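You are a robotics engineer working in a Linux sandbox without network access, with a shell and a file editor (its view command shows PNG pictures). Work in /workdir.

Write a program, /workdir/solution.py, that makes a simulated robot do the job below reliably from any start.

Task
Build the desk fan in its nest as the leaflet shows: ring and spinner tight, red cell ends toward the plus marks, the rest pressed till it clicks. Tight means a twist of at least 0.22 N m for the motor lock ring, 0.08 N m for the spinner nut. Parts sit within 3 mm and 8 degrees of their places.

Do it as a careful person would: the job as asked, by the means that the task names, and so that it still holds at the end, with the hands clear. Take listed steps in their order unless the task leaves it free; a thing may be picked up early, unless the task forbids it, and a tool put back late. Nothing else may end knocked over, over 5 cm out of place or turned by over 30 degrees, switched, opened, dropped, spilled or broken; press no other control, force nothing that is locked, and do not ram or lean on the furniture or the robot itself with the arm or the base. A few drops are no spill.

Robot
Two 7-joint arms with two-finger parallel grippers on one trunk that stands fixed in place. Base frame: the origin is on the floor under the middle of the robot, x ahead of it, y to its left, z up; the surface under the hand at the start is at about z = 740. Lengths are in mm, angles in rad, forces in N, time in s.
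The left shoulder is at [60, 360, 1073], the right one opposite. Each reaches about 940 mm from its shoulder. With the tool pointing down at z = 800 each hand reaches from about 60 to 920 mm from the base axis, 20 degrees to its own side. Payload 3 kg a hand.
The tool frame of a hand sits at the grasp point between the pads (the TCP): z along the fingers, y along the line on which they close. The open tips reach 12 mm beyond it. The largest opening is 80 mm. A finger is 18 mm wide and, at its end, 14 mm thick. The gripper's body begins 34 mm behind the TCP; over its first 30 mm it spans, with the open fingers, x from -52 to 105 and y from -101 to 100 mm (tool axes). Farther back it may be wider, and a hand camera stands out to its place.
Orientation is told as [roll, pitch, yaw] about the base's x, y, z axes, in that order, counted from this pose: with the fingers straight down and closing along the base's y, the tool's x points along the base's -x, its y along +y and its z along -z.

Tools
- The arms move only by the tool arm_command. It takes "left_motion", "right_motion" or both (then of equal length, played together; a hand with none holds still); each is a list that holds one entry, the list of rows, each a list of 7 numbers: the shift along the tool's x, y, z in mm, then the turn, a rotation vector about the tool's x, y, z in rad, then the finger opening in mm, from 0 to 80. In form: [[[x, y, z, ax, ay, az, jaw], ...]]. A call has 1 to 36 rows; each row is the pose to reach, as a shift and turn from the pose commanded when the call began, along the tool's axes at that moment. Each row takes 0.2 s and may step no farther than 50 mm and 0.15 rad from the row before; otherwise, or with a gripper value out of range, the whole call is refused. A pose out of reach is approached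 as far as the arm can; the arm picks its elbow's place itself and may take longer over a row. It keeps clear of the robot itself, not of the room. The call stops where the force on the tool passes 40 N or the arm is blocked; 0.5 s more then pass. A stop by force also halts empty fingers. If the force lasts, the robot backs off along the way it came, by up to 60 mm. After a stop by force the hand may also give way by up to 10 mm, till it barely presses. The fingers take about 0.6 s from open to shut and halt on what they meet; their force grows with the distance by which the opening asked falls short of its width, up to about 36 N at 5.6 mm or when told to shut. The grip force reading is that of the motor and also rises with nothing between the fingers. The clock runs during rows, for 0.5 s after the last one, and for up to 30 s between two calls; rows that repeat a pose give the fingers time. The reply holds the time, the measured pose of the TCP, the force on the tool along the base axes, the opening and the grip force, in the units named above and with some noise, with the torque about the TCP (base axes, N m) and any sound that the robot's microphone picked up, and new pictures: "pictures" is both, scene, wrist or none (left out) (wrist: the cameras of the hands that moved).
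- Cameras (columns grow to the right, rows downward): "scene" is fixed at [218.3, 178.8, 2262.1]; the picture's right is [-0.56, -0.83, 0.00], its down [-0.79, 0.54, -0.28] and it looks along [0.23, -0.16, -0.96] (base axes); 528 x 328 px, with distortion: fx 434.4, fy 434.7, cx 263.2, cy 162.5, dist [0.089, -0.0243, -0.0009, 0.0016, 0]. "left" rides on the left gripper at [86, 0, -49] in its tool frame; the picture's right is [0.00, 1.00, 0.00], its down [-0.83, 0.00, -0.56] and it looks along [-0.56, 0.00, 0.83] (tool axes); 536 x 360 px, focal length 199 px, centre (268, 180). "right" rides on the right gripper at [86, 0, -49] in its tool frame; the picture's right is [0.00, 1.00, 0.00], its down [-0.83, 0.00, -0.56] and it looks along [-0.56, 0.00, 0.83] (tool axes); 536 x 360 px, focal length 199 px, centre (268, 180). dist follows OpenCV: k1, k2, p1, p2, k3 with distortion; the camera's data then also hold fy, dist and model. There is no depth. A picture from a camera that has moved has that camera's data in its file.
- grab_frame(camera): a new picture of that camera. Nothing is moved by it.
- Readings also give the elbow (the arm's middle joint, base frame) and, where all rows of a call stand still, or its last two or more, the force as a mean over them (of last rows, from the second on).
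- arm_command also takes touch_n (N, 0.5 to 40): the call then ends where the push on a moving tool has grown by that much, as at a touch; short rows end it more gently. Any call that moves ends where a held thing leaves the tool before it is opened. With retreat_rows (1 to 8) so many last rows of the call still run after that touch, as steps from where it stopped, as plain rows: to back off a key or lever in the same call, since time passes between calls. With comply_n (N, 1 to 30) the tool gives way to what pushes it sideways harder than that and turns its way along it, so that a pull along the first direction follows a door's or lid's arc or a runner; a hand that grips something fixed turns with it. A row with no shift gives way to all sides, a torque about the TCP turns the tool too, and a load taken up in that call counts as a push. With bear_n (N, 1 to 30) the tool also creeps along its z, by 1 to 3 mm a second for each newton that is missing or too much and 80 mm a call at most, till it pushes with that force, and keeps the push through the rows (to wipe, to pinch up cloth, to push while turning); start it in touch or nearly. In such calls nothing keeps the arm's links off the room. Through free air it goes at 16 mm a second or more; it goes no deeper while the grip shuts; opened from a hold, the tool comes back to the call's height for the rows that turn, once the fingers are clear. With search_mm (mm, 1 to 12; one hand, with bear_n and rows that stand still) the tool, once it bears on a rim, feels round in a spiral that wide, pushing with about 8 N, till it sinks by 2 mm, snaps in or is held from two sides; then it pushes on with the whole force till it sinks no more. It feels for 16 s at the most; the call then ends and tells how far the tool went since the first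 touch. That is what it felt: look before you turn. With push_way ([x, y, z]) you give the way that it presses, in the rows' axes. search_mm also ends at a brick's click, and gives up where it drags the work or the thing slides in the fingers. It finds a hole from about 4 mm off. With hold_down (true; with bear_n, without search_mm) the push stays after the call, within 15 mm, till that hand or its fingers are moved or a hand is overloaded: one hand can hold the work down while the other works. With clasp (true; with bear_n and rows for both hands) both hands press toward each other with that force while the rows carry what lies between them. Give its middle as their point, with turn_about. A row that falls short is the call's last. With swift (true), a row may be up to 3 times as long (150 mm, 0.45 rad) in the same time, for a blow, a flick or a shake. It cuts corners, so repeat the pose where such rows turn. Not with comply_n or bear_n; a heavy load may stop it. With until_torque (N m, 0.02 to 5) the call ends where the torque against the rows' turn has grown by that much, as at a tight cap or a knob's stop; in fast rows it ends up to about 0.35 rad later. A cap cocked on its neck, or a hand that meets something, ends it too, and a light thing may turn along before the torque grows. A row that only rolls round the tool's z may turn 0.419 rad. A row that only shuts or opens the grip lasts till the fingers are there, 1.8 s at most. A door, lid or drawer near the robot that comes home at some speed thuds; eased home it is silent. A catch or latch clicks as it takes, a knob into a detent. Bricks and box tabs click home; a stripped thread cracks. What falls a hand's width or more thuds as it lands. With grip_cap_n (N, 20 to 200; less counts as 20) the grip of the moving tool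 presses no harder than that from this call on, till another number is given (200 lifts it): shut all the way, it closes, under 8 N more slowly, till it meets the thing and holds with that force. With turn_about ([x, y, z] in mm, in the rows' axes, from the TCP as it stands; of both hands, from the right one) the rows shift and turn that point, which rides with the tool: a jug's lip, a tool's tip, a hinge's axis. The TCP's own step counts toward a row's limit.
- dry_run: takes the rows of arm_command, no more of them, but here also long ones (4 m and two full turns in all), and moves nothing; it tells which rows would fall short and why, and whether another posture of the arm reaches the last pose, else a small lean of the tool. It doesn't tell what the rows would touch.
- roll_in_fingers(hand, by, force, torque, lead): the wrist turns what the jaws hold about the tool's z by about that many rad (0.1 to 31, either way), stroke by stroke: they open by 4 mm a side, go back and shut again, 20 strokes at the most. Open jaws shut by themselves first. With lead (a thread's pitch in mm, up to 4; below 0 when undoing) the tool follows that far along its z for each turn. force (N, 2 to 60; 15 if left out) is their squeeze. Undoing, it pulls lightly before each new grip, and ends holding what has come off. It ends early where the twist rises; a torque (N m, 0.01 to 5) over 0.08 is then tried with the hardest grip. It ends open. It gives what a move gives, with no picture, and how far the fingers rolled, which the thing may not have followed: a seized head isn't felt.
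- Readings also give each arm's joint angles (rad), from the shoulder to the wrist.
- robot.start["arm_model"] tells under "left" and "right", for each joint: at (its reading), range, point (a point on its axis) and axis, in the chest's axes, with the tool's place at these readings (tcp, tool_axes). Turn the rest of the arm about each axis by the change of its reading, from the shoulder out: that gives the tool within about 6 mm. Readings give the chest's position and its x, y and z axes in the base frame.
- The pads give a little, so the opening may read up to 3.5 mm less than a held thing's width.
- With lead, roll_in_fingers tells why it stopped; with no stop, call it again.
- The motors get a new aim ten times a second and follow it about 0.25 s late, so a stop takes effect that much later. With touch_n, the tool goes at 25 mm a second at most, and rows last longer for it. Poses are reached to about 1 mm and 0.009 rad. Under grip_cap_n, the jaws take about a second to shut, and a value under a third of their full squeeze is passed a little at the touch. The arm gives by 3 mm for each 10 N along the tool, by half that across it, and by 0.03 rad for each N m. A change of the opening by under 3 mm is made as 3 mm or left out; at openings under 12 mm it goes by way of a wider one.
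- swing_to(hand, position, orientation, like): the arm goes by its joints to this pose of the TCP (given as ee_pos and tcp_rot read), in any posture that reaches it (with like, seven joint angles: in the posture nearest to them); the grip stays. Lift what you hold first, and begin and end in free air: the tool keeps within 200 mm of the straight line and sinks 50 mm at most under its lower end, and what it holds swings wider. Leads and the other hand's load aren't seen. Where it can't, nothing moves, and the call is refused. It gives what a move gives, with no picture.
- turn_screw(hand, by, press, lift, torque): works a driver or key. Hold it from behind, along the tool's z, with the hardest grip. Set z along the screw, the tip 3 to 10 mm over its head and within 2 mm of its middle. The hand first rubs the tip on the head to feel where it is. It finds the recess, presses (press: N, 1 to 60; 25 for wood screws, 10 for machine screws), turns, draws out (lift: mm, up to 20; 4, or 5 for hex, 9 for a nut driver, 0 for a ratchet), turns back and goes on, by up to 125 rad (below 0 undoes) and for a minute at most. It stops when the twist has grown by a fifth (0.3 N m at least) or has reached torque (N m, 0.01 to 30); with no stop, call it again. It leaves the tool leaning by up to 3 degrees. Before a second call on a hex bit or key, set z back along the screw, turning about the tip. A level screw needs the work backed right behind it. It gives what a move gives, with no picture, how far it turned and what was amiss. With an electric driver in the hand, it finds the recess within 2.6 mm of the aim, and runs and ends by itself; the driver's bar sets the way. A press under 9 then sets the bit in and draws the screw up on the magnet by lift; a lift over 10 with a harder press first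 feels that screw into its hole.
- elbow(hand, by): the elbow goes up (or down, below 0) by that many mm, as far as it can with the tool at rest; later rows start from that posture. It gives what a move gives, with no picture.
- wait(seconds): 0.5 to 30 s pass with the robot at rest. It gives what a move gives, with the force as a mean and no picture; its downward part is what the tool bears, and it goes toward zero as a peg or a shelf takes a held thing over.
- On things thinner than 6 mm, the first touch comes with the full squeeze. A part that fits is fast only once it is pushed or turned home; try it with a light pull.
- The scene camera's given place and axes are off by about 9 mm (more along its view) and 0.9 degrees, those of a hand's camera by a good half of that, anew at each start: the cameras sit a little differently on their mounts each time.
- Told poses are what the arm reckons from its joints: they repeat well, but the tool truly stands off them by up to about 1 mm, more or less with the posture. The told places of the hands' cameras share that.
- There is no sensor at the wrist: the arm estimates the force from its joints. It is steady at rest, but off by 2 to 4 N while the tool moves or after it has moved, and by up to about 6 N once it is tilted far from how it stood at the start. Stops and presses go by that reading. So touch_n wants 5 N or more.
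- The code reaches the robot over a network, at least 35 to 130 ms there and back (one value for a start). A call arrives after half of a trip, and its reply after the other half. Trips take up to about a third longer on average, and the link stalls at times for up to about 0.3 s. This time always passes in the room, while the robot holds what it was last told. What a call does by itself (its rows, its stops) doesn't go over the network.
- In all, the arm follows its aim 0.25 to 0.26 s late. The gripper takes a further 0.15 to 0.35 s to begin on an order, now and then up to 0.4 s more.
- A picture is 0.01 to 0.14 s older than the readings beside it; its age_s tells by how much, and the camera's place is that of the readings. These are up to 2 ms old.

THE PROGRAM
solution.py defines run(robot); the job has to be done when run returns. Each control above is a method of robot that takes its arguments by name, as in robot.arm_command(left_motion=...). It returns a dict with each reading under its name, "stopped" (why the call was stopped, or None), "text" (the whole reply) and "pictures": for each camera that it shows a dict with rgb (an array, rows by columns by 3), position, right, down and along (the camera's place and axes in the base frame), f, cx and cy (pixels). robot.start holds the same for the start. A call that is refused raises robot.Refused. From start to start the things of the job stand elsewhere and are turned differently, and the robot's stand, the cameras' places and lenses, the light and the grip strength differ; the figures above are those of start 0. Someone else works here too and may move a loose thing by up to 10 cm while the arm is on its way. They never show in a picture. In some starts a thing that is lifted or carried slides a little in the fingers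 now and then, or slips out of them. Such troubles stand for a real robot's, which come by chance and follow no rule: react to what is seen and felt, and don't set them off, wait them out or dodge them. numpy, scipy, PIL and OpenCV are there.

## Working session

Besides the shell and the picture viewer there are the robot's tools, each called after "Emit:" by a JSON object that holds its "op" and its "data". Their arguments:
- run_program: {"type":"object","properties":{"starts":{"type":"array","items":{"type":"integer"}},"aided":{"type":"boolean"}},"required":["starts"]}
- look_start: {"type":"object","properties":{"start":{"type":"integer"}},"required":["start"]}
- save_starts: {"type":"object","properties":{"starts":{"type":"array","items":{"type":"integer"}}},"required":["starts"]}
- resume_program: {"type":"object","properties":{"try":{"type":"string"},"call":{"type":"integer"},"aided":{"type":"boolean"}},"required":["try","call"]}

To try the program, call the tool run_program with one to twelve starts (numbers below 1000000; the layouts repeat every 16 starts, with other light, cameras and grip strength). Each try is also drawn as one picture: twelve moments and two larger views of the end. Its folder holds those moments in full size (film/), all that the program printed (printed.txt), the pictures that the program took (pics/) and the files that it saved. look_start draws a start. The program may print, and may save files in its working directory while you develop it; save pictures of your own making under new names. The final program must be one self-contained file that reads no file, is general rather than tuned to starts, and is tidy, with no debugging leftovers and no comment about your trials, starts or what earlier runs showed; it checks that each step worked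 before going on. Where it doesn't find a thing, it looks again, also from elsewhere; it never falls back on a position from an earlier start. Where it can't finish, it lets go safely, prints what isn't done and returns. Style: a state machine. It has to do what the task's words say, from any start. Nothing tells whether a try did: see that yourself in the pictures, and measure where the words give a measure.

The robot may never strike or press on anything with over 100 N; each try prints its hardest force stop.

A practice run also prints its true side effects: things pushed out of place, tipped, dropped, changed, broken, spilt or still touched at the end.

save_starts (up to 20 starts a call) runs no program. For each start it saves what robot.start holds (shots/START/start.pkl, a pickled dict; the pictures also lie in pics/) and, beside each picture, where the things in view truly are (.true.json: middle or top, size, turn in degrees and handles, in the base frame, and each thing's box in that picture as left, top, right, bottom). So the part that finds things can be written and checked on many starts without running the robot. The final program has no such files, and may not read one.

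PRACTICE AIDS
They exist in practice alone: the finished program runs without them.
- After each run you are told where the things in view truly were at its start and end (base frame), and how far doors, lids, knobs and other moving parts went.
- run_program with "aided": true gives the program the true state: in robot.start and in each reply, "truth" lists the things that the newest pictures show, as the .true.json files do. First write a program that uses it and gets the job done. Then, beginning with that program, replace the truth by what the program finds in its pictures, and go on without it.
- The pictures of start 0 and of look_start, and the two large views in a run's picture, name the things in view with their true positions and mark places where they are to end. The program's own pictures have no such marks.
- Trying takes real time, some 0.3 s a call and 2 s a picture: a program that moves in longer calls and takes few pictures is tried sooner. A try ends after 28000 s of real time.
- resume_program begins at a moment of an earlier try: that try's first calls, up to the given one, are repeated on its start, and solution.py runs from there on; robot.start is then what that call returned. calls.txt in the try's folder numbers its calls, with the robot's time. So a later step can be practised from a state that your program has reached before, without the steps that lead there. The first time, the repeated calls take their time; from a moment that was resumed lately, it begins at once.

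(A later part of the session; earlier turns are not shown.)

```bash
cd /workdir && cat src/p4_plan.py src/p5_job.py
```

```text
# ---------------------------------------------------------------------------------------------
# Room for the hand
# ---------------------------------------------------------------------------------------------

HAND_BODY = np.vstack([
    lattice(np.linspace(-19, 19, 5), np.linspace(-100, 100, 21), -35),
    lattice((-26, 26), np.linspace(-101, 101, 21), -42),
    lattice((-33, 33), np.linspace(-101, 101, 21), -58),
    lattice((-52, -43), np.linspace(-24, 24, 5), -55),
    lattice(np.linspace(30, 110, 9), np.linspace(-25, 25, 6), -34),
    [(55 * np.cos(a), 55 * np.sin(a), z) for a in np.arange(0, 6.2, 0.3) for z in (-110, -200)]])
FINGER = np.vstack([lattice((-9, -3, 3, 9), (0, 7, 14), TIP), lattice((-9, 0, 9), (15,), -4),
                    lattice((-10, 0, 10), (20,), -14), lattice((-11, 0, 11), (26,), -25)])


def finger_points(jaw):
    finger = FINGER + [0, jaw / 2, 0]
    return np.vstack([finger, finger * [1, -1, 1]])


def post(radius, tall, x=0.0, y=0.0):
    return (x, y, 0, 0, radius, tall)


def slab(x0, x1, half_width, tall, y=0.0):
    return ((x0 + x1) / 2, y, (x1 - x0) / 2, half_width, 0, tall)


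DOME = ((74.5, 8), (72, 14), (69, 18), (64, 22), (56, 26), (47, 30), (35, 33), (21.5, 40), (4, 46))


def bulk(kind):
    """A part as upright blocks: x, y, half length, half width, rounding, height."""
    if kind is GUARD:
        return [*(post(*ring) for ring in DOME), *(post(10, 4, x, y) for x, y in CORNERS)]
    if kind is MOTOR:
        return [slab(-14, 14, 17, 25), post(5, 58)]
    if kind is BOARD:
        return [slab(-21, 21, 16, 12), post(3, 32)]
    if kind.half[0] == kind.half[1]:
        return [post(kind.half[0], kind.tall)]
    return [slab(-kind.half[0], kind.half[0], kind.half[1], kind.tall)]


def fan_bulk(done):
    """The nest and the fan, as far as the steps `done` have built it."""
    kinds = [step.kind for step in done]
    blocks = [slab(-165, 70, 115, 6), slab(FOOT - 24, FOOT + 24, 100, 16), slab(FOOT - 12, FOOT + 12, 12, 26, -88),
              slab(FOOT - 12, FOOT + 12, 12, 26, 88), slab(FOOT + 25, 0, 19, 40), post(74.5, 46),
              *(slab(-158, -90, 10, 15, y) for y in (-72, 72)), slab(FOOT - 10, FOOT + 10, 110, 15),
              *(post(10, 46, x, y) for x, y in CORNERS), *(post(3.5, 59, x, y) for x, y in CORNERS)]
    for step in done:
        if step.kind is GUARD:
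            blocks += [(*block[:5], block[5] + GUARD.seat) for block in bulk(GUARD)]
        elif step.kind is CELL:
            blocks.append(slab(FOOT - 9, FOOT + 9, 32.5, CELL.seat + CELL.tall, step.place[1]))
        elif step.kind is COVER:
            blocks.append(slab(FOOT - 24, FOOT + 24, 100, COVER.seat + COVER.tall))
        else:
            radius = 3 if step.kind in (MOTOR, BOARD) else step.kind.half[0]
            blocks.append(post(radius, step.kind.seat + step.kind.tall, *step.place))
    return blocks


class Terrain:
    """What stands on the table."""

    def __init__(self, clutter, fan, done, parts):
        self.clutter = clutter
        rows = []
        for pose, blocks in [(fan, fan_bulk(done))] + [(part.pose, bulk(part.kind)) for part in parts]:
            for x, y, *shape in blocks:
                rows.append([*pose.point([x, y, 0])[:2], np.cos(pose.yaw), np.sin(pose.yaw), *shape])
        self.blocks = np.array(rows)
        self.tops = np.r_[self.blocks[:, 7], [tall for tall, _ in clutter]]

    def gaps(self, points):
        """The level distance from each point to each thing."""
        x, y, cos, sin, length, width, rounding, _ = self.blocks.T
        dx, dy = points[:, :1] - x, points[:, 1:2] - y
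        beyond = np.hypot(np.maximum(abs(dx * cos + dy * sin) - length, 0), np.maximum(abs(dy * cos - dx * sin) - width, 0))
        index = tuple(cells(points).T)
        return np.column_stack([np.maximum(beyond - rounding, 0), *(gap[index] for _, gap in self.clutter)])

    def clearance(self, points):
        over = np.maximum(points[:, 2:] - TABLE - self.tops, 0)
        return float(np.hypot(self.gaps(points), over).min())

    def crowding(self, tool, jaw=None):
        """0 for a hand with room round it, more for a tight spot, infinite if it would touch."""
        points = tool.point(HAND_BODY)
        body = min(self.clearance(points), points[:, 2].min() - TABLE)
        fingers = np.inf if jaw is None else self.clearance(tool.point(finger_points(jaw)))
        if body < 2 or fingers < 1.5:
            return np.inf
        return 5 * max(0, 1 - body / 14) ** 2 + 4 * max(0, 1 - fingers / 7) ** 2

    def highest(self, start, end, radius):
        """The top of whatever lies within `radius` of a line, walls aside."""
        near = self.gaps(np.linspace(start, end, 60)).min(axis=0) < radius
        return float(self.tops[near & (self.tops < WALL)].max(initial=0))


# ---------------------------------------------------------------------------------------------
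# Choosing grips
# ---------------------------------------------------------------------------------------------

@dataclass
class Plan:
    """How a hand takes a part, and where it puts it: in its place, or down for another grip."""
    arm: Arm
    part: Part
    grip: Grip
    tool: Pose
    jaw: float
    cost: float
    goal: Pose = None
    final: bool = True

    def moved_to(self, pose):
        """The tool's pose with the part at this one."""
        return pose.then(self.part.pose.inverse().then(self.tool))


PITCHES = (0.0, -0.13, 0.13, -0.24, 0.26, 0.45, 0.65)
TURNS = wrap(np.arange(24) * PI / 12)


def effort(arm, tool):
    """The strain of coming down to a pose."""
    return arm.strain(tool) + arm.strain(tool.raised(50))


def picks(arms, part, terrain, fitting):
    """The ways in which an upright part can be taken, easiest first."""
    found = []
    for grip in part.kind.grips:
        if fitting and not grip.fits:
            continue
        yaws = part.pose.yaw + (TURNS if grip.flats is None else grip.flats + np.array([0, PI]))
        for pitch in PITCHES if not fitting else PITCHES[:5] if part.kind is CAP else PITCHES[:1]:
            lift = grip.tip + TIP * np.cos(pitch) + 9 * abs(np.sin(pitch))
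            for yaw, along in ((yaw, along) for yaw in yaws for along in grip.along):
                tool = tool_at(part.pose.pos + lift * UP + along * heading(yaw), yaw, pitch)
                efforts = [effort(arm, tool) for arm in arms]
                if min(efforts) == np.inf:
                    continue
                jaw = min(80.0, grip.width + 16)
                crowding = terrain.crowding(tool, jaw)
                if crowding > 0:
                    crowding, jaw = min((crowding, jaw), (terrain.crowding(tool, grip.width + 8) + 0.5, grip.width + 8))
                cost = crowding + grip.cost + 8 * abs(pitch) + abs(along) / 60
                found += [Plan(arm, part, grip, tool, jaw, cost + extra)
                          for arm, extra in zip(arms, efforts) if cost + extra < np.inf]
    return sorted(found, key=lambda plan: plan.cost)


def place_of(step, fan, turn=0.0):
    return fan.then(Pose(np.array([*step.place, step.kind.seat]), spin(step.turn + turn)))


def stance_cost(plan, step, tool, terrain):
    """How well a tool pose suits a step."""
    cost = effort(plan.arm, tool) + (1.0 if step.kind.thread else 0.2) * abs(plan.arm.wrist_turn(tool))
    if cost == np.inf:
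        return cost
    if step.place == (0, 0):
        return cost + terrain.crowding(tool)
    return cost + 0.5 * terrain.crowding(tool.raised(6 if step.lean else 0), plan.grip.width + step.kind.let_go)


def fitting_plan(arms, part, step, fans, terrain):
    """The easiest way to take the part straight to its place, or None."""
    kind, best, stances = part.kind, None, {}
    turns = np.arange(0, 2 * PI - 0.01, kind.symmetry) if kind.symmetry else TURNS
    for pick in picks(arms, part, terrain, fitting=True):
        if best and pick.cost > best.cost:
            break
        arm, fan = pick.arm, fans[pick.arm]
        for turn in turns:
            goal = place_of(step, fan, turn)
            goal = goal.turned(-step.lean * fan.rot[:, 1], goal.pos + kind.tall / 2 * UP)
            end = pick.moved_to(goal)
            key = (arm, *np.round(end.rot[:, 0], 2), *np.round(end.pos / 3))
            if key not in stances:
                stances[key] = stance_cost(pick, step, end, terrain)
            cost = pick.cost + stances[key] + 0.15 * abs(arm.wrist_turn(end) - arm.wrist_turn(pick.tool))
            if cost < (best.cost if best else np.inf):
                best = replace(pick, goal=goal, cost=cost)
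    return best


def free_spots(arms, part, terrain, table):
    """Places on the table with room for the part and the hand, best first."""
    spots = cell_point(np.argwhere(table[::8, ::8]) * 8)
    room = terrain.gaps(spots).min(axis=1) - np.hypot(*part.kind.half)
    ranked = []
    for spot, spare in zip(spots[room > 15], room[room > 15]):
        strain = min(arm.strain(tool_at(spot + 20 * UP, arm.azimuth(spot))) for arm in arms)
        if strain < np.inf:
            ranked.append((strain + apart(spot, part.pose.pos) / 400 + max(0, 90 - spare) / 30, spot))
    return sorted(ranked, key=lambda entry: entry[0])


def relay_plan(arms, part, step, fans, terrain, table):
    """A way to move the part to a free spot from where it can be taken to its place, or None."""
    kind = part.kind
    options = picks(arms, part, terrain, fitting=False)
    options = [pick for arm in arms for pick in [pick for pick in options if pick.arm is arm][:6]]
    places = {arm: place_of(step, fans[arm]).pos + 25 * UP for arm in arms}
    fitters = [arm for arm in arms if arm.strain(tool_at(places[arm], arm.azimuth(places[arm]))) < 2] or arms
    best, tried = None, 0
    for spot_cost, spot in free_spots(fitters, part, terrain, table):
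        if not options or tried == 30 or best and (tried >= 4 or spot_cost > best.cost):
            break
        ways = []
        for pick, turn in ((pick, turn) for pick in options for turn in TURNS[::2]):
            goal = Pose(spot, spin(part.pose.yaw + turn))
            end = pick.moved_to(goal)
            cost = pick.cost + spot_cost + effort(pick.arm, end) + 0.15 * abs(turn)
            if cost < np.inf:
                cost += terrain.crowding(end, min(80.0, pick.grip.width + 16))
                ways.append(replace(pick, goal=goal, cost=cost, final=False))
        onward = {}
        for way in sorted(ways, key=lambda way: way.cost):
            if way.cost >= (best.cost if best else np.inf):
                break
            key = round(way.goal.yaw, 2) if kind.symmetry else 0
            if key not in onward:
                onward[key] = fitting_plan(fitters, Part(kind, way.goal), step, fans, terrain)
                if onward[key] and way.cost + onward[key].cost < (best.cost if best else np.inf):
                    best = replace(way, cost=way.cost + onward[key].cost)
        tried += bool(onward)
    return best


# ---------------------------------------------------------------------------------------------
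# The job
# ---------------------------------------------------------------------------------------------

class State(Enum):
    SURVEY = auto()
    CALIBRATE = auto()
    CHOOSE = auto()
    APPROACH = auto()
    PICK = auto()
    CARRY = auto()
    SET_DOWN = auto()
    INSERT = auto()
    SCREW = auto()
    PRESS = auto()
    CHECK = auto()
    RECOVER = auto()
    FINISH = auto()


class Job:
    MOST_SETBACKS = 6       # in one step

    def __init__(self, robot):
        self.link = Link(robot)
        self.arms = [Arm(self.link, side) for side in ("left", "right")]
        self.sight = Sight(self.link, self.arms)
        self.done = []
        self.parts = []
        self.fans = {}
        self.fresh = set()
        self.plan = None
        self.hold = None
        self.setbacks = 0

    @property
    def step(self):
        return STEPS[len(self.done)]

    def run(self):
        state = State.SURVEY
        while state is not State.FINISH:
            try:
                state = getattr(self, state.name.lower())()
            except Setback as setback:
                print(f"{self.step.kind.name}: {setback}")
                self.setbacks += 1
                state = State.RECOVER if self.setbacks <= self.MOST_SETBACKS else State.FINISH
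        self.finish()

    def use(self, arm):
        for other in self.arms:
            if other is not arm:
                other.park()
        return arm

    def look(self, arm, target, yaw, pitch=0.0, ahead=60.0, height=60.0):
        """A picture with the TCP `height` over the target and up to `ahead` beyond it."""
        terrain = self.terrain()
        for beyond in np.arange(ahead, -100, -10):
            tool = tool_at(target + beyond * heading(yaw) + height * UP, yaw, pitch)
            if arm.strain(tool) + terrain.crowding(tool, 80) < 4:
                arm.travel(tool, 80, look=True)
                return [self.sight.view(arm)]
        return []

    def terrain(self, without=None):
        return Terrain(self.sight.clutter, self.sight.fan, self.done, [p for p in self.parts if p is not without])

    def survey(self):
        views = []
        for arm in self.arms:
            arm.park()
        for arm in self.arms:
            for x, y in ((450, 430), (680, 430), (680, 90), (450, 90)):
                arm.move(tool_at([x, y * arm.sign, TABLE + 290], 0.0, 0.3), look=True)
                views.append(self.sight.view(arm))
            arm.park()
        self.parts = self.sight.survey(views, self.done)
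        return State.CHOOSE if self.fans else State.CALIBRATE

    def calibrate(self):
        fan = self.sight.fan
        foot = fan.point([FOOT, 0, 0])
        for arm in reversed(self.arms):
            self.use(arm)
            side = -arm.sign
            views = []
            for yaw, pitch, ahead, height in ((0, 0, 60, 130), (0, 0, 10, 95), (-1.3 * side, 0, 50, 115),
                                              (1.4 * side, 0, 50, 115), (2.7 * side, 0, 50, 125),
                                              (0.7 * side, 0.55, 60, 100)):
                views += self.look(arm, foot, fan.yaw + yaw, pitch, ahead, height)
            views += self.look(arm, fan.pos, fan.yaw, 0.45, 30, 120)
            self.fans[arm] = self.sight.calibrate(arm, views)
            self.fresh.add(arm)
        return State.CHOOSE

    def measure_fan(self, arm):
        fan = self.fans[arm]
        views = self.look(arm, fan.point([FOOT, 0, 0]), fan.yaw, 0.0, 50, 125)
        self.fans[arm] = self.sight.measure_fan(arm, views, fan)
        self.fresh.add(arm)

    def choose(self):
        step = self.step
        place = self.sight.fan.point([*step.place, 0])
        parts = [part for part in self.parts if part.kind is step.kind]
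        if not parts:
            raise Setback("it is nowhere to be seen")
        part = min(parts, key=lambda part: apart(part.pose.pos, place))
        terrain = self.terrain(without=part)
        self.plan = fitting_plan(self.arms, part, step, self.fans, terrain)
        if self.plan is None or self.plan.cost > 7:
            relay = relay_plan(self.arms, part, step, self.fans, terrain, self.sight.table)
            if relay and (self.plan is None or relay.cost + 4 < self.plan.cost):
                self.plan = relay
        if self.plan is None:
            raise Setback("no hand can take it")
        arm = self.use(self.plan.arm)
        if self.plan.final and arm not in self.fresh:
            self.measure_fan(arm)
            return State.CHOOSE
        return State.APPROACH

    def approach(self):
        plan = self.plan
        arm, part = plan.arm, plan.part
        was = part.pose
        height = max(part.kind.tall + 32, self.terrain().highest(was.pos, was.pos, 60) + 25)
        views = self.look(arm, was.pos, tool_yaw(plan.tool), tool_pitch(plan.tool), 60, height + 10)
        for over in (False, True):
            if over:
                arm.travel(plan.tool.raised(TABLE + height - plan.tool.pos[2]), 80, look=True)
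                views.append(self.sight.view(arm))
            found = self.sight.refine(part, views) if views else was
            if found is None:
                raise Setback("it is no longer where it was seen")
            plan.tool = plan.moved_to(found)
            part.pose = found
            if apart(found.pos, was.pos) > 10 or abs(wrap(found.yaw - was.yaw)) > 0.2:
                return State.CHOOSE
        return State.PICK if self.terrain(without=part).crowding(plan.tool, plan.jaw) < np.inf else State.CHOOSE

    def pick(self):
        plan = self.plan
        arm, part, grip = plan.arm, plan.part, plan.grip
        arm.move(plan.tool.raised(part.kind.tall - grip.tip + 6), plan.jaw, stride=20)
        for above in (5, 0):
            if arm.move(plan.tool.raised(above), stride=5, touch=12):
                raise Setback("the fingers met something on their way down")
        arm.grip(0, look=True)
        if abs(arm.opening + 1 - grip.width) > 2.5:
            raise Setback(f"the fingers shut to {arm.opening:.0f} mm, not on the part")
        # The pads have drawn the part to their middle, and squared it if it has flat sides.
        tool = arm.pose
        along = heading(tool_yaw(tool))
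        pos = at_height(tool.pos + along * (along @ (part.pose.pos - tool.pos)), part.pose.pos[2])
        turn = 0 if grip.flats is None else tool_yaw(tool) - tool_yaw(plan.tool)
        self.hold = tool.inverse().then(Pose(pos, spin(turn) @ part.pose.rot))
        self.held_view = self.sight.view(arm)
        return State.CARRY

    def lower(self, height, **how):
        """Brings the held part this far over its goal."""
        return self.plan.arm.move(self.plan.goal.raised(height).then(self.hold.inverse()), **how)

    def height(self):
        """How far the held part is over its goal."""
        return self.plan.arm.pose.point(self.hold.pos)[2] - self.plan.goal.pos[2]

    def carry(self):
        plan = self.plan
        arm, part, kind = plan.arm, plan.part, plan.part.kind
        start = arm.pose.point(self.hold.pos)
        terrain = self.terrain(without=part)
        hand = arm.pose.point(HAND_BODY)[:, 2].min() - start[2]
        clear = max(terrain.highest(start, plan.goal.pos, np.hypot(*kind.half) + 25) + 12,
                    terrain.highest(start, plan.goal.pos, 125) + 18 - hand, 15)
        arm.lift(TABLE + clear - start[2], stride=20)
        self.lower(TABLE + clear - plan.goal.pos[2], stride=35)
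        return State.INSERT if plan.final else State.SET_DOWN

    def let_go(self, wider):
        arm = self.plan.arm
        arm.grip(self.plan.grip.width + wider)
        self.hold = None
        arm.lift(30, stride=12)

    def set_down(self):
        self.lower(6, stride=15)
        self.lower(-2, stride=2, touch=6)
        self.let_go(16)
        self.plan.part.pose = self.plan.goal
        return State.CHOOSE

    def insert(self):
        plan = self.plan
        arm, kind = plan.arm, plan.part.kind
        rim = kind.meet - kind.seat
        self.lower(rim + 14, stride=15)
        self.lower(rim + 7, stride=5, look=True)
        self.sight.view(arm)
        self.link.clicks = 0
        self.lower(rim + 2.5, stride=5)
        if kind.thread:
            arm.bear(kind.force, rows=10)
            return State.SCREW
        self.lower(7 if kind is CELL else 0, stride=2.5, touch=7)
        arm.bear(min(kind.force, 8))
        if self.height() > max(rim - 3, 3) and kind is not CELL:
            arm.bear(8, search_mm=4)
        if kind.force > 8:
            arm.bear(kind.force, rows=8)
        if self.height() > (8 if kind is CELL else 3):
            raise Setback(f"it stands {self.height():.0f} mm too high")
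        self.let_go(kind.let_go)
        return State.PRESS if self.step.press and not self.link.clicks else State.CHECK

    def screw(self):
        plan = self.plan
        arm, kind = plan.arm, plan.part.kind
        lead, torque, squeeze = kind.thread
        centre = plan.goal.then(self.hold.inverse())
        self.hold = None
        stops = 0
        for _ in range(10):
            stopped = arm.call("roll_in_fingers", hand=arm.side, by=3 * PI, force=squeeze, torque=torque, lead=lead)
            arm.jaw = plan.grip.width + 13
            if "twist" in stopped:
                stops += 1
            elif stopped:
                raise Setback(stopped)
            if stops == 2:
                break
            arm.move(centre.raised(arm.pos[2] - centre.pos[2]))
        else:
            raise Setback("it does not get tight")
        arm.lift(30, stride=12)
        self.fresh.clear()
        return State.CHECK

    def press(self):
        plan, step = self.plan, self.step
        arm, kind = plan.arm, step.kind
        beside, force = step.press
        fan = self.fans[arm]
        top = fan.point([step.place[0], step.place[1] + beside, kind.seat + kind.tall + TIP])
        tool = tool_at(top, fan.yaw) if step.place[0] == FOOT else Pose(top, arm.aim.rot)
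        arm.travel(tool.raised(22), jaw=0)
        arm.move(tool.raised(9), stride=7)
        arm.bear(8, rows=10)
        arm.bear(force, rows=8)
        high = arm.pos[2] - top[2]
        arm.lift(30, stride=12)
        if abs(high) > 2.5:
            raise Setback(f"pressed, it stands {high:.1f} mm off its height")
        return State.CHECK

    def check(self):
        plan, step = self.plan, self.step
        arm = plan.arm
        top = max(step.kind.seat + step.kind.tall, 70 if GUARD not in [s.kind for s in self.done] else 90)
        yaw = self.fans[arm].yaw if step.place[0] == FOOT else tool_yaw(arm.aim)
        views = self.look(arm, at_height(plan.goal.pos, TABLE), yaw, tool_pitch(plan.tool), 30, top + 35)
        self.parts.remove(plan.part)
        if not self.sight.seated(step, place_of(step, self.fans[arm]), views):
            raise Setback("it is not in its place")
        self.done.append(step)
        self.setbacks = 0
        self.plan = None
        if step.kind is CENTRE_CAP:
            self.fresh.clear()
        return State.FINISH if len(self.done) == len(STEPS) else State.CHOOSE

    def recover(self):
        arm = self.plan.arm if self.plan else None
        if arm and not arm.parked:
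            if self.hold is not None and arm.opening > 3:
                return State.FINISH
            self.hold = None
            arm.grip(max(arm.opening + 10, 30))
            arm.rise(TRAVEL)
            arm.move(arm.aim, jaw=80, look=True)
            self.sight.view(arm)
        self.plan = None
        return State.SURVEY

    def finish(self):
        for arm in self.arms:
            try:
                if arm.opening < 79:
                    arm.grip(min(80, arm.opening + 8))
                arm.park()
            except Setback as setback:
                print(setback)
        missing = [step.kind.name for step in STEPS[len(self.done):]]
        print("Not done: " + ", ".join(missing) if missing else "The fan is built.")


def run(robot):
    Job(robot).run()
```

```bash
cd /workdir && cat src/p6_view.py src/p7_find.py
```

```text
# ---------------------------------------------------------------------------------------------
# Pictures
# ---------------------------------------------------------------------------------------------

def sample(image, pixels):
    """The image's values at these pixels; beyond its border they repeat."""
    flat = np.asarray(pixels, np.float32).reshape(-1, pixels.shape[-2], 2)
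    values = cv2.remap(image, flat, None, cv2.INTER_LINEAR, borderMode=cv2.BORDER_REPLICATE)
    return values.reshape(pixels.shape[:-1] + image.shape[2:])


def blur(image, sigma):
    return cv2.GaussianBlur(image, (0, 0), sigma)


def summit(values, index):
    """Where, to a fraction of a step, a row of values peaks beside this index."""
    if not 0 < index < len(values) - 1:
        return float(index)
    before, top, after = values[index - 1:index + 2]
    return index + float(np.clip(0.5 * (before - after) / min(before - 2 * top + after, -1e-9), -0.5, 0.5))


class View:
    """A picture from a hand's camera."""

    def __init__(self, arm):
        picture = arm.link.reply["pictures"][arm.side]
        self.arm, self.tool, self.opening = arm, arm.pose, arm.opening
        self.rgb = picture["rgb"].astype(np.float32)
        self.focal, self.centre = picture["f"], np.array([picture["cx"], picture["cy"]])
        axes = np.column_stack([picture[name] for name in ("right", "down", "along")])
        self.told = Pose(np.array(picture["position"], float), Rotation.from_matrix(axes).as_matrix())
        self.open = self.unmasked()
        self.masks = {}

    @property
    def camera(self):
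        return self.told.then(self.arm.mount)

    def project(self, points, camera=None):
        local = (camera or self.camera).local(points)
        return self.centre + self.focal * local[..., :2] / np.maximum(local[..., 2:], 1)

    def cast(self, pixels, z):
        """The points at this height that the pixels show."""
        camera = self.camera
        rays = np.insert((np.asarray(pixels) - self.centre) / self.focal, 2, 1, axis=-1) @ camera.rot.T
        return camera.pos + rays * (z - camera.pos[2]) / np.minimum(rays[..., 2:], -1e-3)

    def unmasked(self):
        """The pixels that the hand's own fingers leave free."""
        mask = np.zeros(self.rgb.shape[:2], np.uint8)
        mask[2:-10, 2:-2] = 1
        for piece, side in product(FINGER_PIECES, (1, -1)):
            corners = self.project(self.tool.point((piece + [0, self.opening / 2, 0]) * [1, side, 1]))
            cv2.fillConvexPoly(mask, cv2.convexHull(np.clip(corners, -2000, 2000).astype(np.int32)), 0)
        return mask

    def shows(self, pixels):
        column, row = np.moveaxis(np.rint(np.clip(pixels, 0, np.array(self.open.shape[::-1]) - 1)).astype(int), -1, 0)
        return self.open[row, column] > 0

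    @cached_property
    def tones(self):
        """Each pixel in the terms of Colour."""
        smooth = blur(self.rgb, 0.7) / self.arm.white
        logs = np.log(smooth + 4)
        red, blue = logs[..., 0] - logs[..., 1], logs[..., 2] - logs[..., 1]
        table = smooth[(red < -0.35) & (blue < -0.14) & (self.open > 0), 1]
        return red, blue, smooth.max(axis=2) / (np.median(table) if len(table) > 500 else 85)

    def mask(self, colours):
        """1 for the pixels that have one of these colours."""
        if colours not in self.masks:
            self.masks[colours] = np.any([
                np.all([(low <= tone) & (tone < high) for tone, (low, high) in zip(self.tones, colour.value)], axis=0)
                for colour in colours], axis=0).astype(np.float32)
        return self.masks[colours]

    def field(self, patch):
        """An image that is higher by about 1 inside the patch than outside."""
        return self.mask(patch.colours) if patch.colours else 4 * self.channels["dark"]

    @cached_property
    def channels(self):
        """Redness, yellowness and darkness, for finding the fan's marks."""
        red, green, blue = np.log(np.moveaxis(self.rgb, -1, 0) + 12)
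        return {"red": red - green, "yellow": (red + green) / 2 - blue, "dark": -(red + green) / 2}


FINGER_PIECES = (np.vstack([lattice((-10, 10), (0, 16), 13), lattice((-10, 10), (0, 19), -12)]),
                 np.vstack([lattice((-11, 11), (7, 19), -8), lattice((-13, 13), (12, 31), -24),
                            lattice((-14, 14), (10, 31), -40)]))


# ---------------------------------------------------------------------------------------------
# The fan's marks
# ---------------------------------------------------------------------------------------------

@dataclass(frozen=True)
class Mark:
    """Paint or metal that lies flat in the fan's body."""
    point: tuple
    channel: str
    bars: tuple             # the half sizes of the rectangles that it is made of, and their offset in y

    def template(self, grain, reach=9):
        x, y = np.mgrid[-reach:reach + grain / 2:grain, -reach:reach + grain / 2:grain]
        cover = [np.clip((a - abs(x)) / grain + 0.5, 0, 1) * np.clip((b - abs(y - at)) / grain + 0.5, 0, 1)
                 for a, b, at in self.bars]
        return blur(np.max(cover, axis=0).astype(np.float32), 0.6 / grain)


PLUS_MARKS = tuple(Mark((FOOT, y, 8.8), "red", ((5.5, 1.2, 0), (1.2, 5.5, 0))) for y in (-73, 45))
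MINUS_MARKS = tuple(Mark((FOOT, y, 8.8), "dark", ((5.5, 1.2, 0),)) for y in (-45, 73))
PADS = Mark((0, 0, 8.8), "yellow", ((2.5, 2, -6), (2.5, 2, 6)))
MARKS = (*PLUS_MARKS, *MINUS_MARKS, PADS)


def spot_mark(view, fan, mark, within):
    """The pixel at which a mark shows within so many mm of its place, and how well it matches."""
    grain, reach = 0.4, 9.2
    steps = np.arange(-round((reach + within) / grain), round((reach + within) / grain) + 1) * grain
    pixels = view.project(fan.point(mark.point + lattice(steps, steps, 0)))
    flat = sample(view.channels[mark.channel], pixels.reshape(len(steps), len(steps), 2))
    match = cv2.matchTemplate(flat, mark.template(grain, reach), cv2.TM_CCOEFF_NORMED)
    row, column = np.unravel_index(match.argmax(), match.shape)
    shift = np.array([summit(match[:, column], row), summit(match[row], column)]) - (len(match) - 1) / 2
    found = mark.point + np.r_[shift * grain, 0]
    whole = view.shows(view.project(fan.point(found + lattice((-7, 0, 7), (-7, 0, 7), 0)))).all()
    return view.project(fan.point(found)), match.max() * whole


def find_fan(views):
    """The body's rough pose, from two plus marks that have their minus marks beside them."""
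    best, best_match = None, 0.5
    first, second = (np.array(mark.point) for mark in PLUS_MARKS)
    for view in views:
        red = blur(view.channels["red"], 1.3) - blur(view.channels["red"], 4)
        pale = blur(view.rgb.min(axis=2), 5) > 1.6 * np.median(view.rgb.min(axis=2))
        peaks = (red == ndimage.maximum_filter(red, 9)) & (red > 0.03) & pale & (view.open > 0)
        points = view.cast(np.argwhere(peaks)[:, ::-1], TABLE + first[2])
        for a, b in permutations(points, 2):
            if abs(apart(a, b) - apart(first, second)) < 8 and apart(a, view.camera.pos) < 300:
                rot = spin(np.arctan2(a[0] - b[0], b[1] - a[1]))
                fan = Pose((a + b - rot @ (first + second)) / 2, rot)
                match = min(spot_mark(view, fan, mark, 3)[1] for mark in PLUS_MARKS + MINUS_MARKS)
                if match > best_match:
                    best, best_match = fan, match
    return best


def measure_marks(views, fan, marks, within, calibrate=False):
    """The body's pose from its marks, or None; it may also find how the camera sits on its mount."""
    arm = views[0].arm
    sightings = [(view, mark, pixel) for view, mark in product(views, marks)
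                 for pixel, match in [spot_mark(view, fan, mark, within)] if match > 0.7]
    if len(sightings) < (8 if calibrate else 2):
        return None

    def unpack(values):
        mount = Pose(values[3:6], Rotation.from_rotvec(values[6:] / 500).as_matrix()) if calibrate else arm.mount
        return Pose(fan.pos + [values[0], values[1], 0], spin(values[2] / 200) @ fan.rot), mount

    def misses(values):
        body, mount = unpack(values)
        gaps = [view.project(body.point(mark.point), view.told.then(mount)) - pixel for view, mark, pixel in sightings]
        return np.r_[np.ravel(gaps), values / 40]

    result = least_squares(misses, np.zeros(9 if calibrate else 3), loss="soft_l1", f_scale=0.5)
    if np.median(abs(result.fun)) > 1.0:
        return None
    body, arm.mount = unpack(result.x)
    return body


def white_of(views, fan):
    """The tint in which a camera shows the grey nest plate."""
    shades = []
    for view in views:
        pixels = view.project(fan.point(lattice(np.arange(-84, 50, 6), (-108, -100, -92, 92, 100, 108), 6)))
        shades += list(sample(view.rgb, pixels)[view.shows(pixels)])
    shades = np.array([shade for shade in shades if shade.max() < 245]) + 1
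    return np.median(shades / shades[:, 1:2], axis=0).astype(np.float32)

# ---------------------------------------------------------------------------------------------
# Finding parts
# ---------------------------------------------------------------------------------------------

def outline(view, patch, pose):
    """Points along a patch's outline, their pixels and outward normals, as far as the view shows them."""
    corners = pose.point(patch.corners)
    sight = view.camera.pos - corners.mean(axis=0)
    turned_away = patch.facing is not None and pose.rot @ patch.facing @ sight < 0.3 * np.linalg.norm(sight)
    if turned_away or view.camera.local(corners)[:, 2].min() < 20:
        return np.zeros((0, 3)), np.zeros((0, 2)), np.zeros((0, 2))
    pixels = view.project(corners)
    hull = cv2.convexHull(pixels.astype(np.float32), returnPoints=False).ravel()
    hull = np.r_[hull, hull[0]]
    sides = np.diff(pixels[hull], axis=0)
    lengths = np.linalg.norm(sides, axis=1) + 1e-9
    ends = np.r_[0, np.cumsum(lengths)]
    count = int(np.clip(ends[-1] / 2.5, 10, 160))
    stops = (np.arange(count) + 0.5) * ends[-1] / count
    side = np.searchsorted(ends, stops) - 1
    share = ((stops - ends[side]) / lengths[side])[:, None]
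    points = corners[hull[side]] * (1 - share) + corners[hull[side + 1]] * share
    normals = sides[side, ::-1] * [1, -1] / lengths[side, None]
    pixels = view.project(points)
    shown = view.shows(pixels + 2 * normals) & view.shows(pixels - 2 * normals)
    return points[shown], pixels[shown], normals[shown]


def likeness(views, kind, pose):
    """For each patch in view, from 0 to 1, how well the pictures agree with it."""
    scores = []
    for patch in kind.looks:
        edges, fills = [], []
        for view in views:
            _, pixels, normals = outline(view, patch, pose)
            if len(pixels):
                field = view.field(patch)
                middle = view.project(pose.point(patch.corners.mean(axis=0)))
                depth = np.minimum(2.0, 0.6 * np.linalg.norm(pixels - middle, axis=1, keepdims=True))
                inside, outside = sample(field, pixels - depth * normals), sample(field, pixels + 2.5 * normals)
                edges += list(np.clip(inside - outside, 0, 1) if patch.edged else inside)
                within = np.vstack([middle + share * (pixels - middle) for share in (0.45, 0.75)])
                fills += list(sample(field, within)[view.shows(within)])
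        if len(edges) >= 6:
            scores.append(np.mean(edges) * (np.mean(fills) if patch.filled and fills else 1))
        else:
            scores.append(np.nan)
    return np.array(scores)


def edge_offsets(view, patch, pixels, normals, within):
    """How far along each normal the patch's edge is seen, and whether it is."""
    steps = np.arange(-within - 2.0, within + 2.1, 0.5)
    rays = pixels[:, None] + steps[:, None] * normals[:, None]
    shades, field = sample(view.rgb, rays), sample(view.field(patch), rays)
    slope = np.linalg.norm(shades[:, 5:-3] - shades[:, 3:-5], axis=2)
    agrees = np.clip(field[:, :-8] - field[:, 8:], 0, 1) * view.shows(rays[:, 4:-4])
    best = np.argmax(np.sqrt(slope) * agrees * np.exp(-(steps[4:-4] / within) ** 2 / 2), axis=1)
    offsets = np.array([summit(row, index) for row, index in zip(slope, best)]) / 2 - within
    return offsets, agrees[np.arange(len(best)), best] > 0.5


def align(views, kind, pose, ways=None, turning=None, spans=(7, 4, 2.5, 2.5)):
    """The pose, shifted along `ways` and turned about the vertical, that lays the outlines on the edges seen."""
    ways = np.eye(3)[:2] if ways is None else np.array(ways)
    turning = kind.symmetry > 0 if turning is None else turning
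    for within in spans:
        rates, offsets = [], []
        for view, patch in product(views, [patch for patch in kind.looks if patch.edged]):
            points, pixels, normals = outline(view, patch, pose)
            if len(points):
                offset, seen = edge_offsets(view, patch, pixels, normals, within)
                motions = [*ways, np.cross(UP, points - pose.pos) / 50 * turning]
                rate = [((view.project(points + motion) - pixels) * normals).sum(axis=1) for motion in motions]
                rates += list(np.transpose(rate)[seen])
                offsets += list(offset[seen])
        if len(offsets) < 6:
            break
        rates, offsets, change = np.array(rates), np.array(offsets), np.zeros(len(ways) + 1)
        for scale in (within, within / 2, 0.7, 0.7):
            weighted = rates.T / (1 + ((offsets - rates @ change) / scale) ** 2)
            change = np.linalg.solve(weighted @ rates + 0.1 * np.eye(len(change)), weighted @ offsets)
        pose = Pose(pose.pos + change[:-1] @ ways, spin(change[-1] / 50) @ pose.rot)
    return pose


def overhead(views, field, points):
    """A field of the pictures as it would be seen from above at these points; steep views count most."""
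    total, weight = np.zeros((2, *points.shape[:2]), np.float32)
    for view in views:
        pixels = view.project(points)
        sight = view.camera.pos - points
        steep = (sight[..., 2] ** 2 / (sight ** 2).sum(axis=2)) ** 3 * view.shows(pixels)
        total += steep * sample(field(view), pixels)
        weight += steep
    return total / (weight + 1e-4)


def stencil(corners):
    """A filter that answers 1 to a blob of this outline with nothing round it."""
    size = int(np.linalg.norm(corners[:, :2], axis=1).max() / CELL_SIZE) + 6
    blob = np.zeros((2 * size + 1, 2 * size + 1), np.uint8)
    cv2.fillConvexPoly(blob, cv2.convexHull(np.rint(corners[:, 1::-1] / CELL_SIZE + size).astype(np.int32)), 1)
    gap = ndimage.distance_transform_edt(blob == 0)
    band = (gap > 1.5) & (gap < 4)
    return (blob / blob.sum() - band / band.sum()).astype(np.float32)


def candidates(views, kind, grid, allowed):
    """Points of a grid on the table at which a part of this kind may stand."""
    key = kind.looks[0]
    flat = overhead(views, lambda view: view.field(key), grid + key.corners[:, 2].mean() * UP)
    long = abs(kind.half[0] - kind.half[1]) > 5
    answer = np.max([cv2.filter2D(flat, -1, stencil(key.corners @ spin(yaw).T), borderType=cv2.BORDER_CONSTANT)
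                     for yaw in (np.arange(16) * PI / 16 if long else [0])], axis=0)
    answer = blur(answer, 0.8)
    peaks = (answer == ndimage.maximum_filter(answer, 9)) & (answer > 0.22) & allowed
    return grid[peaks][np.argsort(-answer[peaks])[:10]]


def examine(views, kind, point):
    """The part of this kind that best fits the pictures near a point, and the weight of the evidence."""
    views = [view for view in views if len(outline(view, kind.looks[0], Pose(point, np.eye(3)))[0]) >= 6]
    views = sorted(views, key=lambda view: np.linalg.norm(view.camera.pos - point))[:3]
    poses = [Pose(point, spin(yaw)) for yaw in np.arange(0, kind.symmetry or 0.1, PI / 18)]
    pose = align(views, kind, max(poses, key=lambda pose: np.nansum(likeness(views[:2], kind, pose))))
    return Part(kind, pose), likeness(views, kind, pose)
```

```bash
cd /workdir && cat dev/off.py dev/stub.py dev/trace.py dev/build_aided.sh dev/vl.py; cat tmp/t_fit.py tmp/t_cal.py tmp/t_white.py; ls runs
```

```text
"""offline harness"""
import sys,glob,os,pickle,time; sys.path.insert(0,'/workdir/dev')
from vl import views as _views, rgb as _rgb, mont
import types
def load(*files):
    m=types.ModuleType('S'); sys.modules['S']=m
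    exec(compile(''.join(open('/workdir/src/'+f+'.py').read() for f in files),'S','exec'),m.__dict__); return m
S=load(*[os.path.basename(f)[:-3] for f in sorted(glob.glob('/workdir/src/p*.py')) if 'job' not in f])
np=S.np; cv2=S.cv2
class FakeLink: pass
def arms_for(d):
    l=FakeLink(); l.reply=pickle.load(open('/workdir/shots/0/start.pkl','rb'))
    A={h:S.Arm(l,h) for h in('left','right')}
    f=f'/workdir/runs/{d}/cal.pkl'; cal=pickle.load(open(f,'rb')) if os.path.exists(f) else {}
    for h,a in A.items(): a.mount=S.Pose(*cal[h]) if h in cal else S.Pose(np.zeros(3),np.eye(3))
    for h,a in A.items(): a.white=cal.get('white'+h,np.ones(3,np.float32))
    return A
def mk(rec,A):
    a=A[rec['hand']]; a.link.reply=dict(rec,pictures={rec['hand']:dict(rec['pic'],rgb=_rgb(rec))})
    v=S.View(a); v.tag=rec['tag']; v.truth=rec.get('truth',[]); v.rec=rec; return v
def run_views(d,pick=lambda i,r:True):
    A=arms_for(d); return A,[mk(r,A) for i,r in enumerate(_views(d)) if pick(i,r)]
RUNS=[os.path.basename(os.path.dirname(f)) for f in sorted(glob.glob('/workdir/runs/*/views.pkl'))]

PAL=dict(GREEN=(0,90,0),TEAL=(0,255,230),SKY=(130,190,255),BLUE=(0,0,255),PINK=(255,140,200),RED=(255,0,0),ORANGE=(255,140,0),GOLD=(255,255,0),DARK=(70,70,70),PALE=(255,255,255))
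def labels(v):
    im=np.zeros(v.rgb.shape,np.uint8); im[:]=(120,0,120)
    for c in S.Colour: im[v.mask((c,))>0]=PAL[c.name]
    im[v.open==0]//=2
    return im
def true_pose(t):
    R=S.spin(np.radians(t['yaw'])); z=t['foot_top_z'][0]
    return S.Pose(np.array([t['centre'][0],t['centre'][1],740. if abs(z-740)<1.5 else z])-(R@[3.5,0.3,0] if 'propeller' in t['name'] else 0),R)
KIND={k.name:k for k in S.KINDS if not k.fallen}
def overlay(v,kind,pose,half=None,size=330):
    p=pose.point([0,0,kind.tall/2]); c=v.project(p); half=half or max(max(kind.half)*1.35,kind.tall*0.6)+3
    s=half*199/max(v.camera.local(p)[2],30); k=size/2/s
    im=cv2.warpAffine(v.rgb.astype(np.uint8),np.array([[1/k,0,c[0]-s],[0,1/k,c[1]-s]]),(size,size),flags=cv2.INTER_CUBIC|cv2.WARP_INVERSE_MAP)
    im=(255*(im/255.)**0.75).astype(np.uint8)
    for patch in kind.looks:
        _,px,n=S.outline(v,patch,pose)
        for q in px: cv2.circle(im,tuple(np.rint((q-c+s)*k*8).astype(int)),8,(255,255,0) if patch.colours else (255,0,0),-1,cv2.LINE_AA,3)
    return im
import pickle, os
def true_pose(t):
    z=t['foot_top_z'][0]
    R=spin(np.radians(t['yaw']))
    return Pose(np.array([t['centre'][0],t['centre'][1],TABLE if abs(z-TABLE)<1.5 else z])-(R@[3.5,0.3,0] if 'propeller' in t['name'] else 0),R)
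class Sight:
    def __init__(s,link,arms):
        s.link=link; s.fan=None; s.n=0; s.tag=''
        s.clutter=[]; s.table=np.ones(MAP_SHAPE,bool)
    def view(s,arm):
        r=s.link.reply
        rec={k:v for k,v in r.items() if k not in('pictures','text')}; pic=dict(r['pictures'][arm.side]); rgb=pic.pop('rgb')
        rec.update(pic=pic,hand=arm.side,tag=JOB.tag(),png=cv2.imencode('.png',rgb)[1],hold=None if JOB.hold is None else (JOB.hold.pos,JOB.hold.rot),ndone=len(JOB.done))
        with open('views.pkl','ab') as f: pickle.dump(rec,f)
        rec['rgb']=rgb
        return rec
    def things(s,views):
        T={}
        for v in views:
            for t in v['truth']: T[(t['name'],tuple(t['centre']))]=t
        return list(T.values())
    def body(s,views):
        for t in s.things(views):
            if t['name']=='desk fan body':
                R=spin(np.radians(t['yaw']+90)); return Pose(at_height(t['centre'],TABLE)+R@[37,0,0],R)
    def survey(s,views,done):
        s.fan=s.body(views) or s.fan; parts=[]
        for t in s.things(views):
            for k in KINDS:
                if k.name==t['name']:
                    p=true_pose(t); l=s.fan.local(p.pos)
                    if t['tilt']>8 and k is not CELL: print('  TIPPED',t['name'],t['centre'],t['tilt'],np.round(l)); continue
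                    if p.pos[2]>TABLE+2:
                        if k is JOB.step.kind: print('  RAISED',t['name'],t['centre'],t['tilt'],np.round(l))
                        continue
                    parts.append(Part(k,p if k.symmetry else Pose(p.pos,spin(0))))
        P=cell_point(np.moveaxis(np.indices(MAP_SHAPE),0,-1)); free=np.zeros(MAP_SHAPE,bool)
        for v in views:
            pic=v['pic']; R=np.array([pic['right'],pic['down'],pic['along']]).T; q=(P-pic['position'])@R
            z=np.maximum(q[...,2],1); u=(268+199.3*q[...,0]/z).astype(np.float32); w=(180+199.3*q[...,1]/z).astype(np.float32)
            im=cv2.GaussianBlur(v['rgb'],(0,0),0.8).astype(np.float32)
            m=((im[...,1]>1.35*im[...,0])&(im[...,1]>1.08*im[...,2])).astype(np.uint8)
            free|=cv2.remap(m,u,w,cv2.INTER_NEAREST)>0
        lab,n=ndimage.label(ndimage.binary_opening(free,iterations=2)); free=lab==np.argmax(np.bincount(lab.ravel())[1:])+1
        hull=np.zeros(MAP_SHAPE,np.uint8); cv2.fillConvexPoly(hull,cv2.convexHull(np.argwhere(free)[:,::-1].astype(np.int32)),1)
        s.table=ndimage.binary_erosion(hull>0,iterations=16)
        known=(Terrain([],s.fan,done,parts).gaps(P[::2,::2].reshape(-1,3)).min(axis=1)<14).reshape(200,340).repeat(2,0).repeat(2,1)
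        lab,n=ndimage.label(ndimage.binary_opening(ndimage.binary_erosion(hull>0,iterations=3)&~free&~known,iterations=4))
        area=np.bincount(lab.ravel())*CELL_SIZE**2
        h=np.where(area>12000,WALL,14.0); h[0]=0; h=h[lab]
        s.clutter=[(t,ndimage.distance_transform_edt(h!=t)*CELL_SIZE) for t in (14.0,WALL) if (h==t).any()]
        cv2.imwrite('map.png',np.dstack([known*255,s.table*80,np.minimum(h*8,255)]).astype(np.uint8))
        pickle.dump((s.fan.pos,[(p.kind.name,p.pose.pos,p.pose.yaw) for p in parts],h,s.table),open(f'survey{s.n}.pkl','wb')); s.n+=1
        return parts
    def calibrate(s,arm,views): return s.body(views) or s.fan
    def measure_fan(s,arm,views,fan): return s.body(views) or fan
    def refine(s,part,views):
        c=[t for t in views[-1]['truth'] if t['name']==part.kind.name and apart(t['centre'],part.pose.pos)<110 and t['foot_top_z'][0]<742]
        if not c: return None
        p=true_pose(min(c,key=lambda t:apart(t['centre'],part.pose.pos)))
        return p if part.kind.symmetry else Pose(p.pos,spin(0))
    def seated(s,step,goal,views):
        c=[t for t in s.things(views) if t['name']==step.kind.name]
        if not c: print('  check: not in view'); return True
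        t=min(c,key=lambda t:apart(t['centre'],goal.pos))
        d=true_pose(t).pos-goal.pos
        JOB.note(f"  check {step.kind.name} d={np.round(d,1)} tilt={t['tilt']} yaw={t['yaw']} t={s.link.reply['clock']}")
        return np.abs(d).max()<3.5
import sys, time, traceback
_call=Link.call
def call(self,control,**a):
    t0=self.reply['clock']
    try: return _call(self,control,**a)
    finally:
        r=self.reply; h=a.get('hand') or ('left' if 'left_motion' in a else 'right')
        o={k:v for k,v in a.items() if not k.endswith('_motion') and k not in('hand','push_way')}
        n=len(a[h+'_motion'][0]) if h+'_motion' in a else 0
        extra=[l for l in r['text'].split('\n') if not l.startswith(('left_','right_','chest','clock','stops so','truth')) and 'joints allow' not in l and 'picture' not in l]
        JOB.ncall+=1
        with open('trace.txt','a') as f:
            print(f"{JOB.ncall} {JOB.tag()} {h[0]} t={r['clock']} n={n} {o or ''} p={r[h+'_ee_pos']} r={r[h+'_tcp_rot']} F={r[h+'_ft_force']} Tz={r[h+'_torque'][2]} w={r[h+'_grip_width']} q3={r[h+'_joint angles'][2]}"
                  +(f" H={JOB.height():.1f}" if JOB.hold is not None and JOB.plan else ''),' | '.join(extra)[:300],file=f)
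Link.call=call
class DevJob(Job):
    ncall=0; state='start'
    def tag(s): return f"{s.state}:{s.step.kind.name.replace(' ','_') if len(s.done)<len(STEPS) else 'end'}"
    def note(s,*a):
        with open('trace.txt','a') as f: print('#',*a,file=f)
def _wrapstate(name):
    f=getattr(Job,name)
    def g(s):
        s.state=name; t=time.process_time(); r=f(s)
        if name=='choose' and r is State.APPROACH:
            p=s.plan; s.note('plan',p.arm.side,'final' if p.final else 'RELAY',np.round(p.tool.pos),p.grip.width,p.jaw,f'yaw {tool_yaw(p.tool):.2f} pitch {tool_pitch(p.tool):.2f} ->',np.round(p.goal.pos),f'yaw {tool_yaw(p.moved_to(p.goal)):.2f} cost {p.cost:.1f} cpu {time.process_time()-t:.1f}')
        return r
    setattr(DevJob,name,g)
for st in State: _wrapstate(st.name.lower())
def run(robot):
    global JOB
    JOB=DevJob(robot)
    try: JOB.run()
    except Exception: print(traceback.format_exc()[-900:])
    print('clock',JOB.link.reply['clock'],'calls',JOB.ncall)
cd /workdir; cat src/p1_head.py src/p2_arm.py src/p3_map.py src/p4_plan.py dev/stub.py src/p5_job.py dev/trace.py $1 > solution.py; python3 -m pyflakes solution.py 2>/dev/null | head; python3 -c "import solution"
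import pickle,cv2,numpy as np
def views(d):
    out=[]
    with open(f'/workdir/runs/{d}/views.pkl','rb') as f:
        while True:
            try: r=pickle.load(f)
            except EOFError: break
            out.append(r)
    return out
def rgb(v): return cv2.imdecode(v['png'],cv2.IMREAD_COLOR)
def mont(ims,names,out='/workdir/tmp/a.png',cols=3,fx=1.2,crop=None):
    L=[]
    for im,n in zip(ims,names):
        im=np.ascontiguousarray(im[...,::-1])
        if crop: im=im[crop[1]:crop[3],crop[0]:crop[2]]
        im=cv2.resize(im,None,fx=fx,fy=fx,interpolation=cv2.INTER_CUBIC); cv2.putText(im,str(n),(5,16),0,0.5,(0,255,255),1); L.append(im)
    while len(L)%cols: L.append(np.zeros_like(L[0]))
    cv2.imwrite(out,np.vstack([np.hstack(L[i:i+cols]) for i in range(0,len(L),cols)]))
import sys; sys.path.insert(0,'dev')
from off import *
d=sys.argv[1]; ims=[];N=[]
A,V=run_views(d,lambda i,r:r['tag'].startswith(('approach','pick')))
seen=set()
for i,v in enumerate(V):
    name=v.tag.split(':')[1].replace('_',' ')
    if v.tag.startswith('pick') and name not in seen:
        seen.add(name); k=KIND[name]; vs=V[i-2:i]
        t=min([t for t in vs[1].truth if t['name']==name],key=lambda t:S.apart(t['centre'],v.tool.pos))
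        p=S.align(vs,k,true_pose(t)); print(name,np.round(p.pos-true_pose(t).pos,1)[:2],round(S.wrap(p.yaw-true_pose(t).yaw)*57.3,1),np.round(S.likeness(vs,k,p),2))
        for w in (*vs,v): ims.append(overlay(w,k,p)); N.append(name)
mont(ims,N,'tmp/a.png',cols=6,fx=1)
import sys; sys.path.insert(0,'dev')
from off import *
for d in RUNS:
    f=f'runs/{d}/cal.pkl'
    if os.path.exists(f): os.remove(f)
    A,V=run_views(d,lambda i,r:i<24); t0=time.time()
    sv=[v for v in V if v.tag.startswith('survey')][:8]
    tb=[t for v in V for t in v.truth if t['name']=='desk fan body'][0]; H=np.array(tb['centre'][:2])+[37,0]
    fan=S.find_fan(sv); out=f"{d} rough {np.round(fan.pos[:2]-H,1)} {fan.yaw:.3f}"; cal={}
    for h,a in A.items():
        cv=[v for v in V if v.tag.startswith('calib') and v.arm is a]
        b=S.measure_marks(cv,fan,S.PLUS_MARKS,20,True)
        for w in (4,2): b=S.measure_marks(cv,b,S.MARKS,w,True)
        r=[(p-v.project(b.point(m.point)),q) for v in cv for m in S.MARKS for p,q in [S.spot_mark(v,b,m,2)] if q>0.7]
        out+=f"\n   {h[0]} n={len(cv)},{len(r)} rms={np.sqrt(np.mean([x[0]**2 for x in r])):.2f} q={np.mean([x[1] for x in r]):.2f} fan {np.round(b.pos[:2]-H,2)} {b.yaw:.4f} mount {np.round(a.mount.pos,1)} {np.round(S.Rotation.from_matrix(a.mount.rot).as_rotvec()*57.3,2)}"
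        cal[h]=(a.mount.pos,a.mount.rot); cal['fan'+h]=(b.pos,b.rot)
    pickle.dump(cal,open(f,'wb')); print(out,f'{time.time()-t0:.1f}s')
import sys; sys.path.insert(0,'dev')
from off import *
for d in RUNS:
    A,V=run_views(d,lambda i,r:r['tag'].startswith('calib')); f=f'runs/{d}/cal.pkl'; cal=pickle.load(open(f,'rb'))
    for h,a in A.items(): cal['white'+h]=S.white_of([v for v in V if v.arm is a],S.Pose(*cal['fan'+h]))
    pickle.dump(cal,open(f,'wb'))
ims=[];N=[]
for d,I in (('012_start1',(2,5)),('013_start13',(3,6)),('013_start4',(3,6))):
    A,V=run_views(d,lambda i,r:i in I)
    for v in V: ims+= [v.rgb.astype(np.uint8),labels(v)]; N+=[d,'']
mont(ims,N,'tmp/a.png',cols=4,fx=0.95)
002_start1
003_start9
004_start9
005_start9
006_start9
007_start9
008_start9
009_start25
009_start9
010_start41
010_start57
010_start9
011_start2
011_start8
012_start0
012_start1
012_start11
012_start3
012_start5
012_start8
013_start10
013_start12
013_start13
013_start14
013_start15
013_start2
013_start4
013_start6
013_start7
013_start9
```

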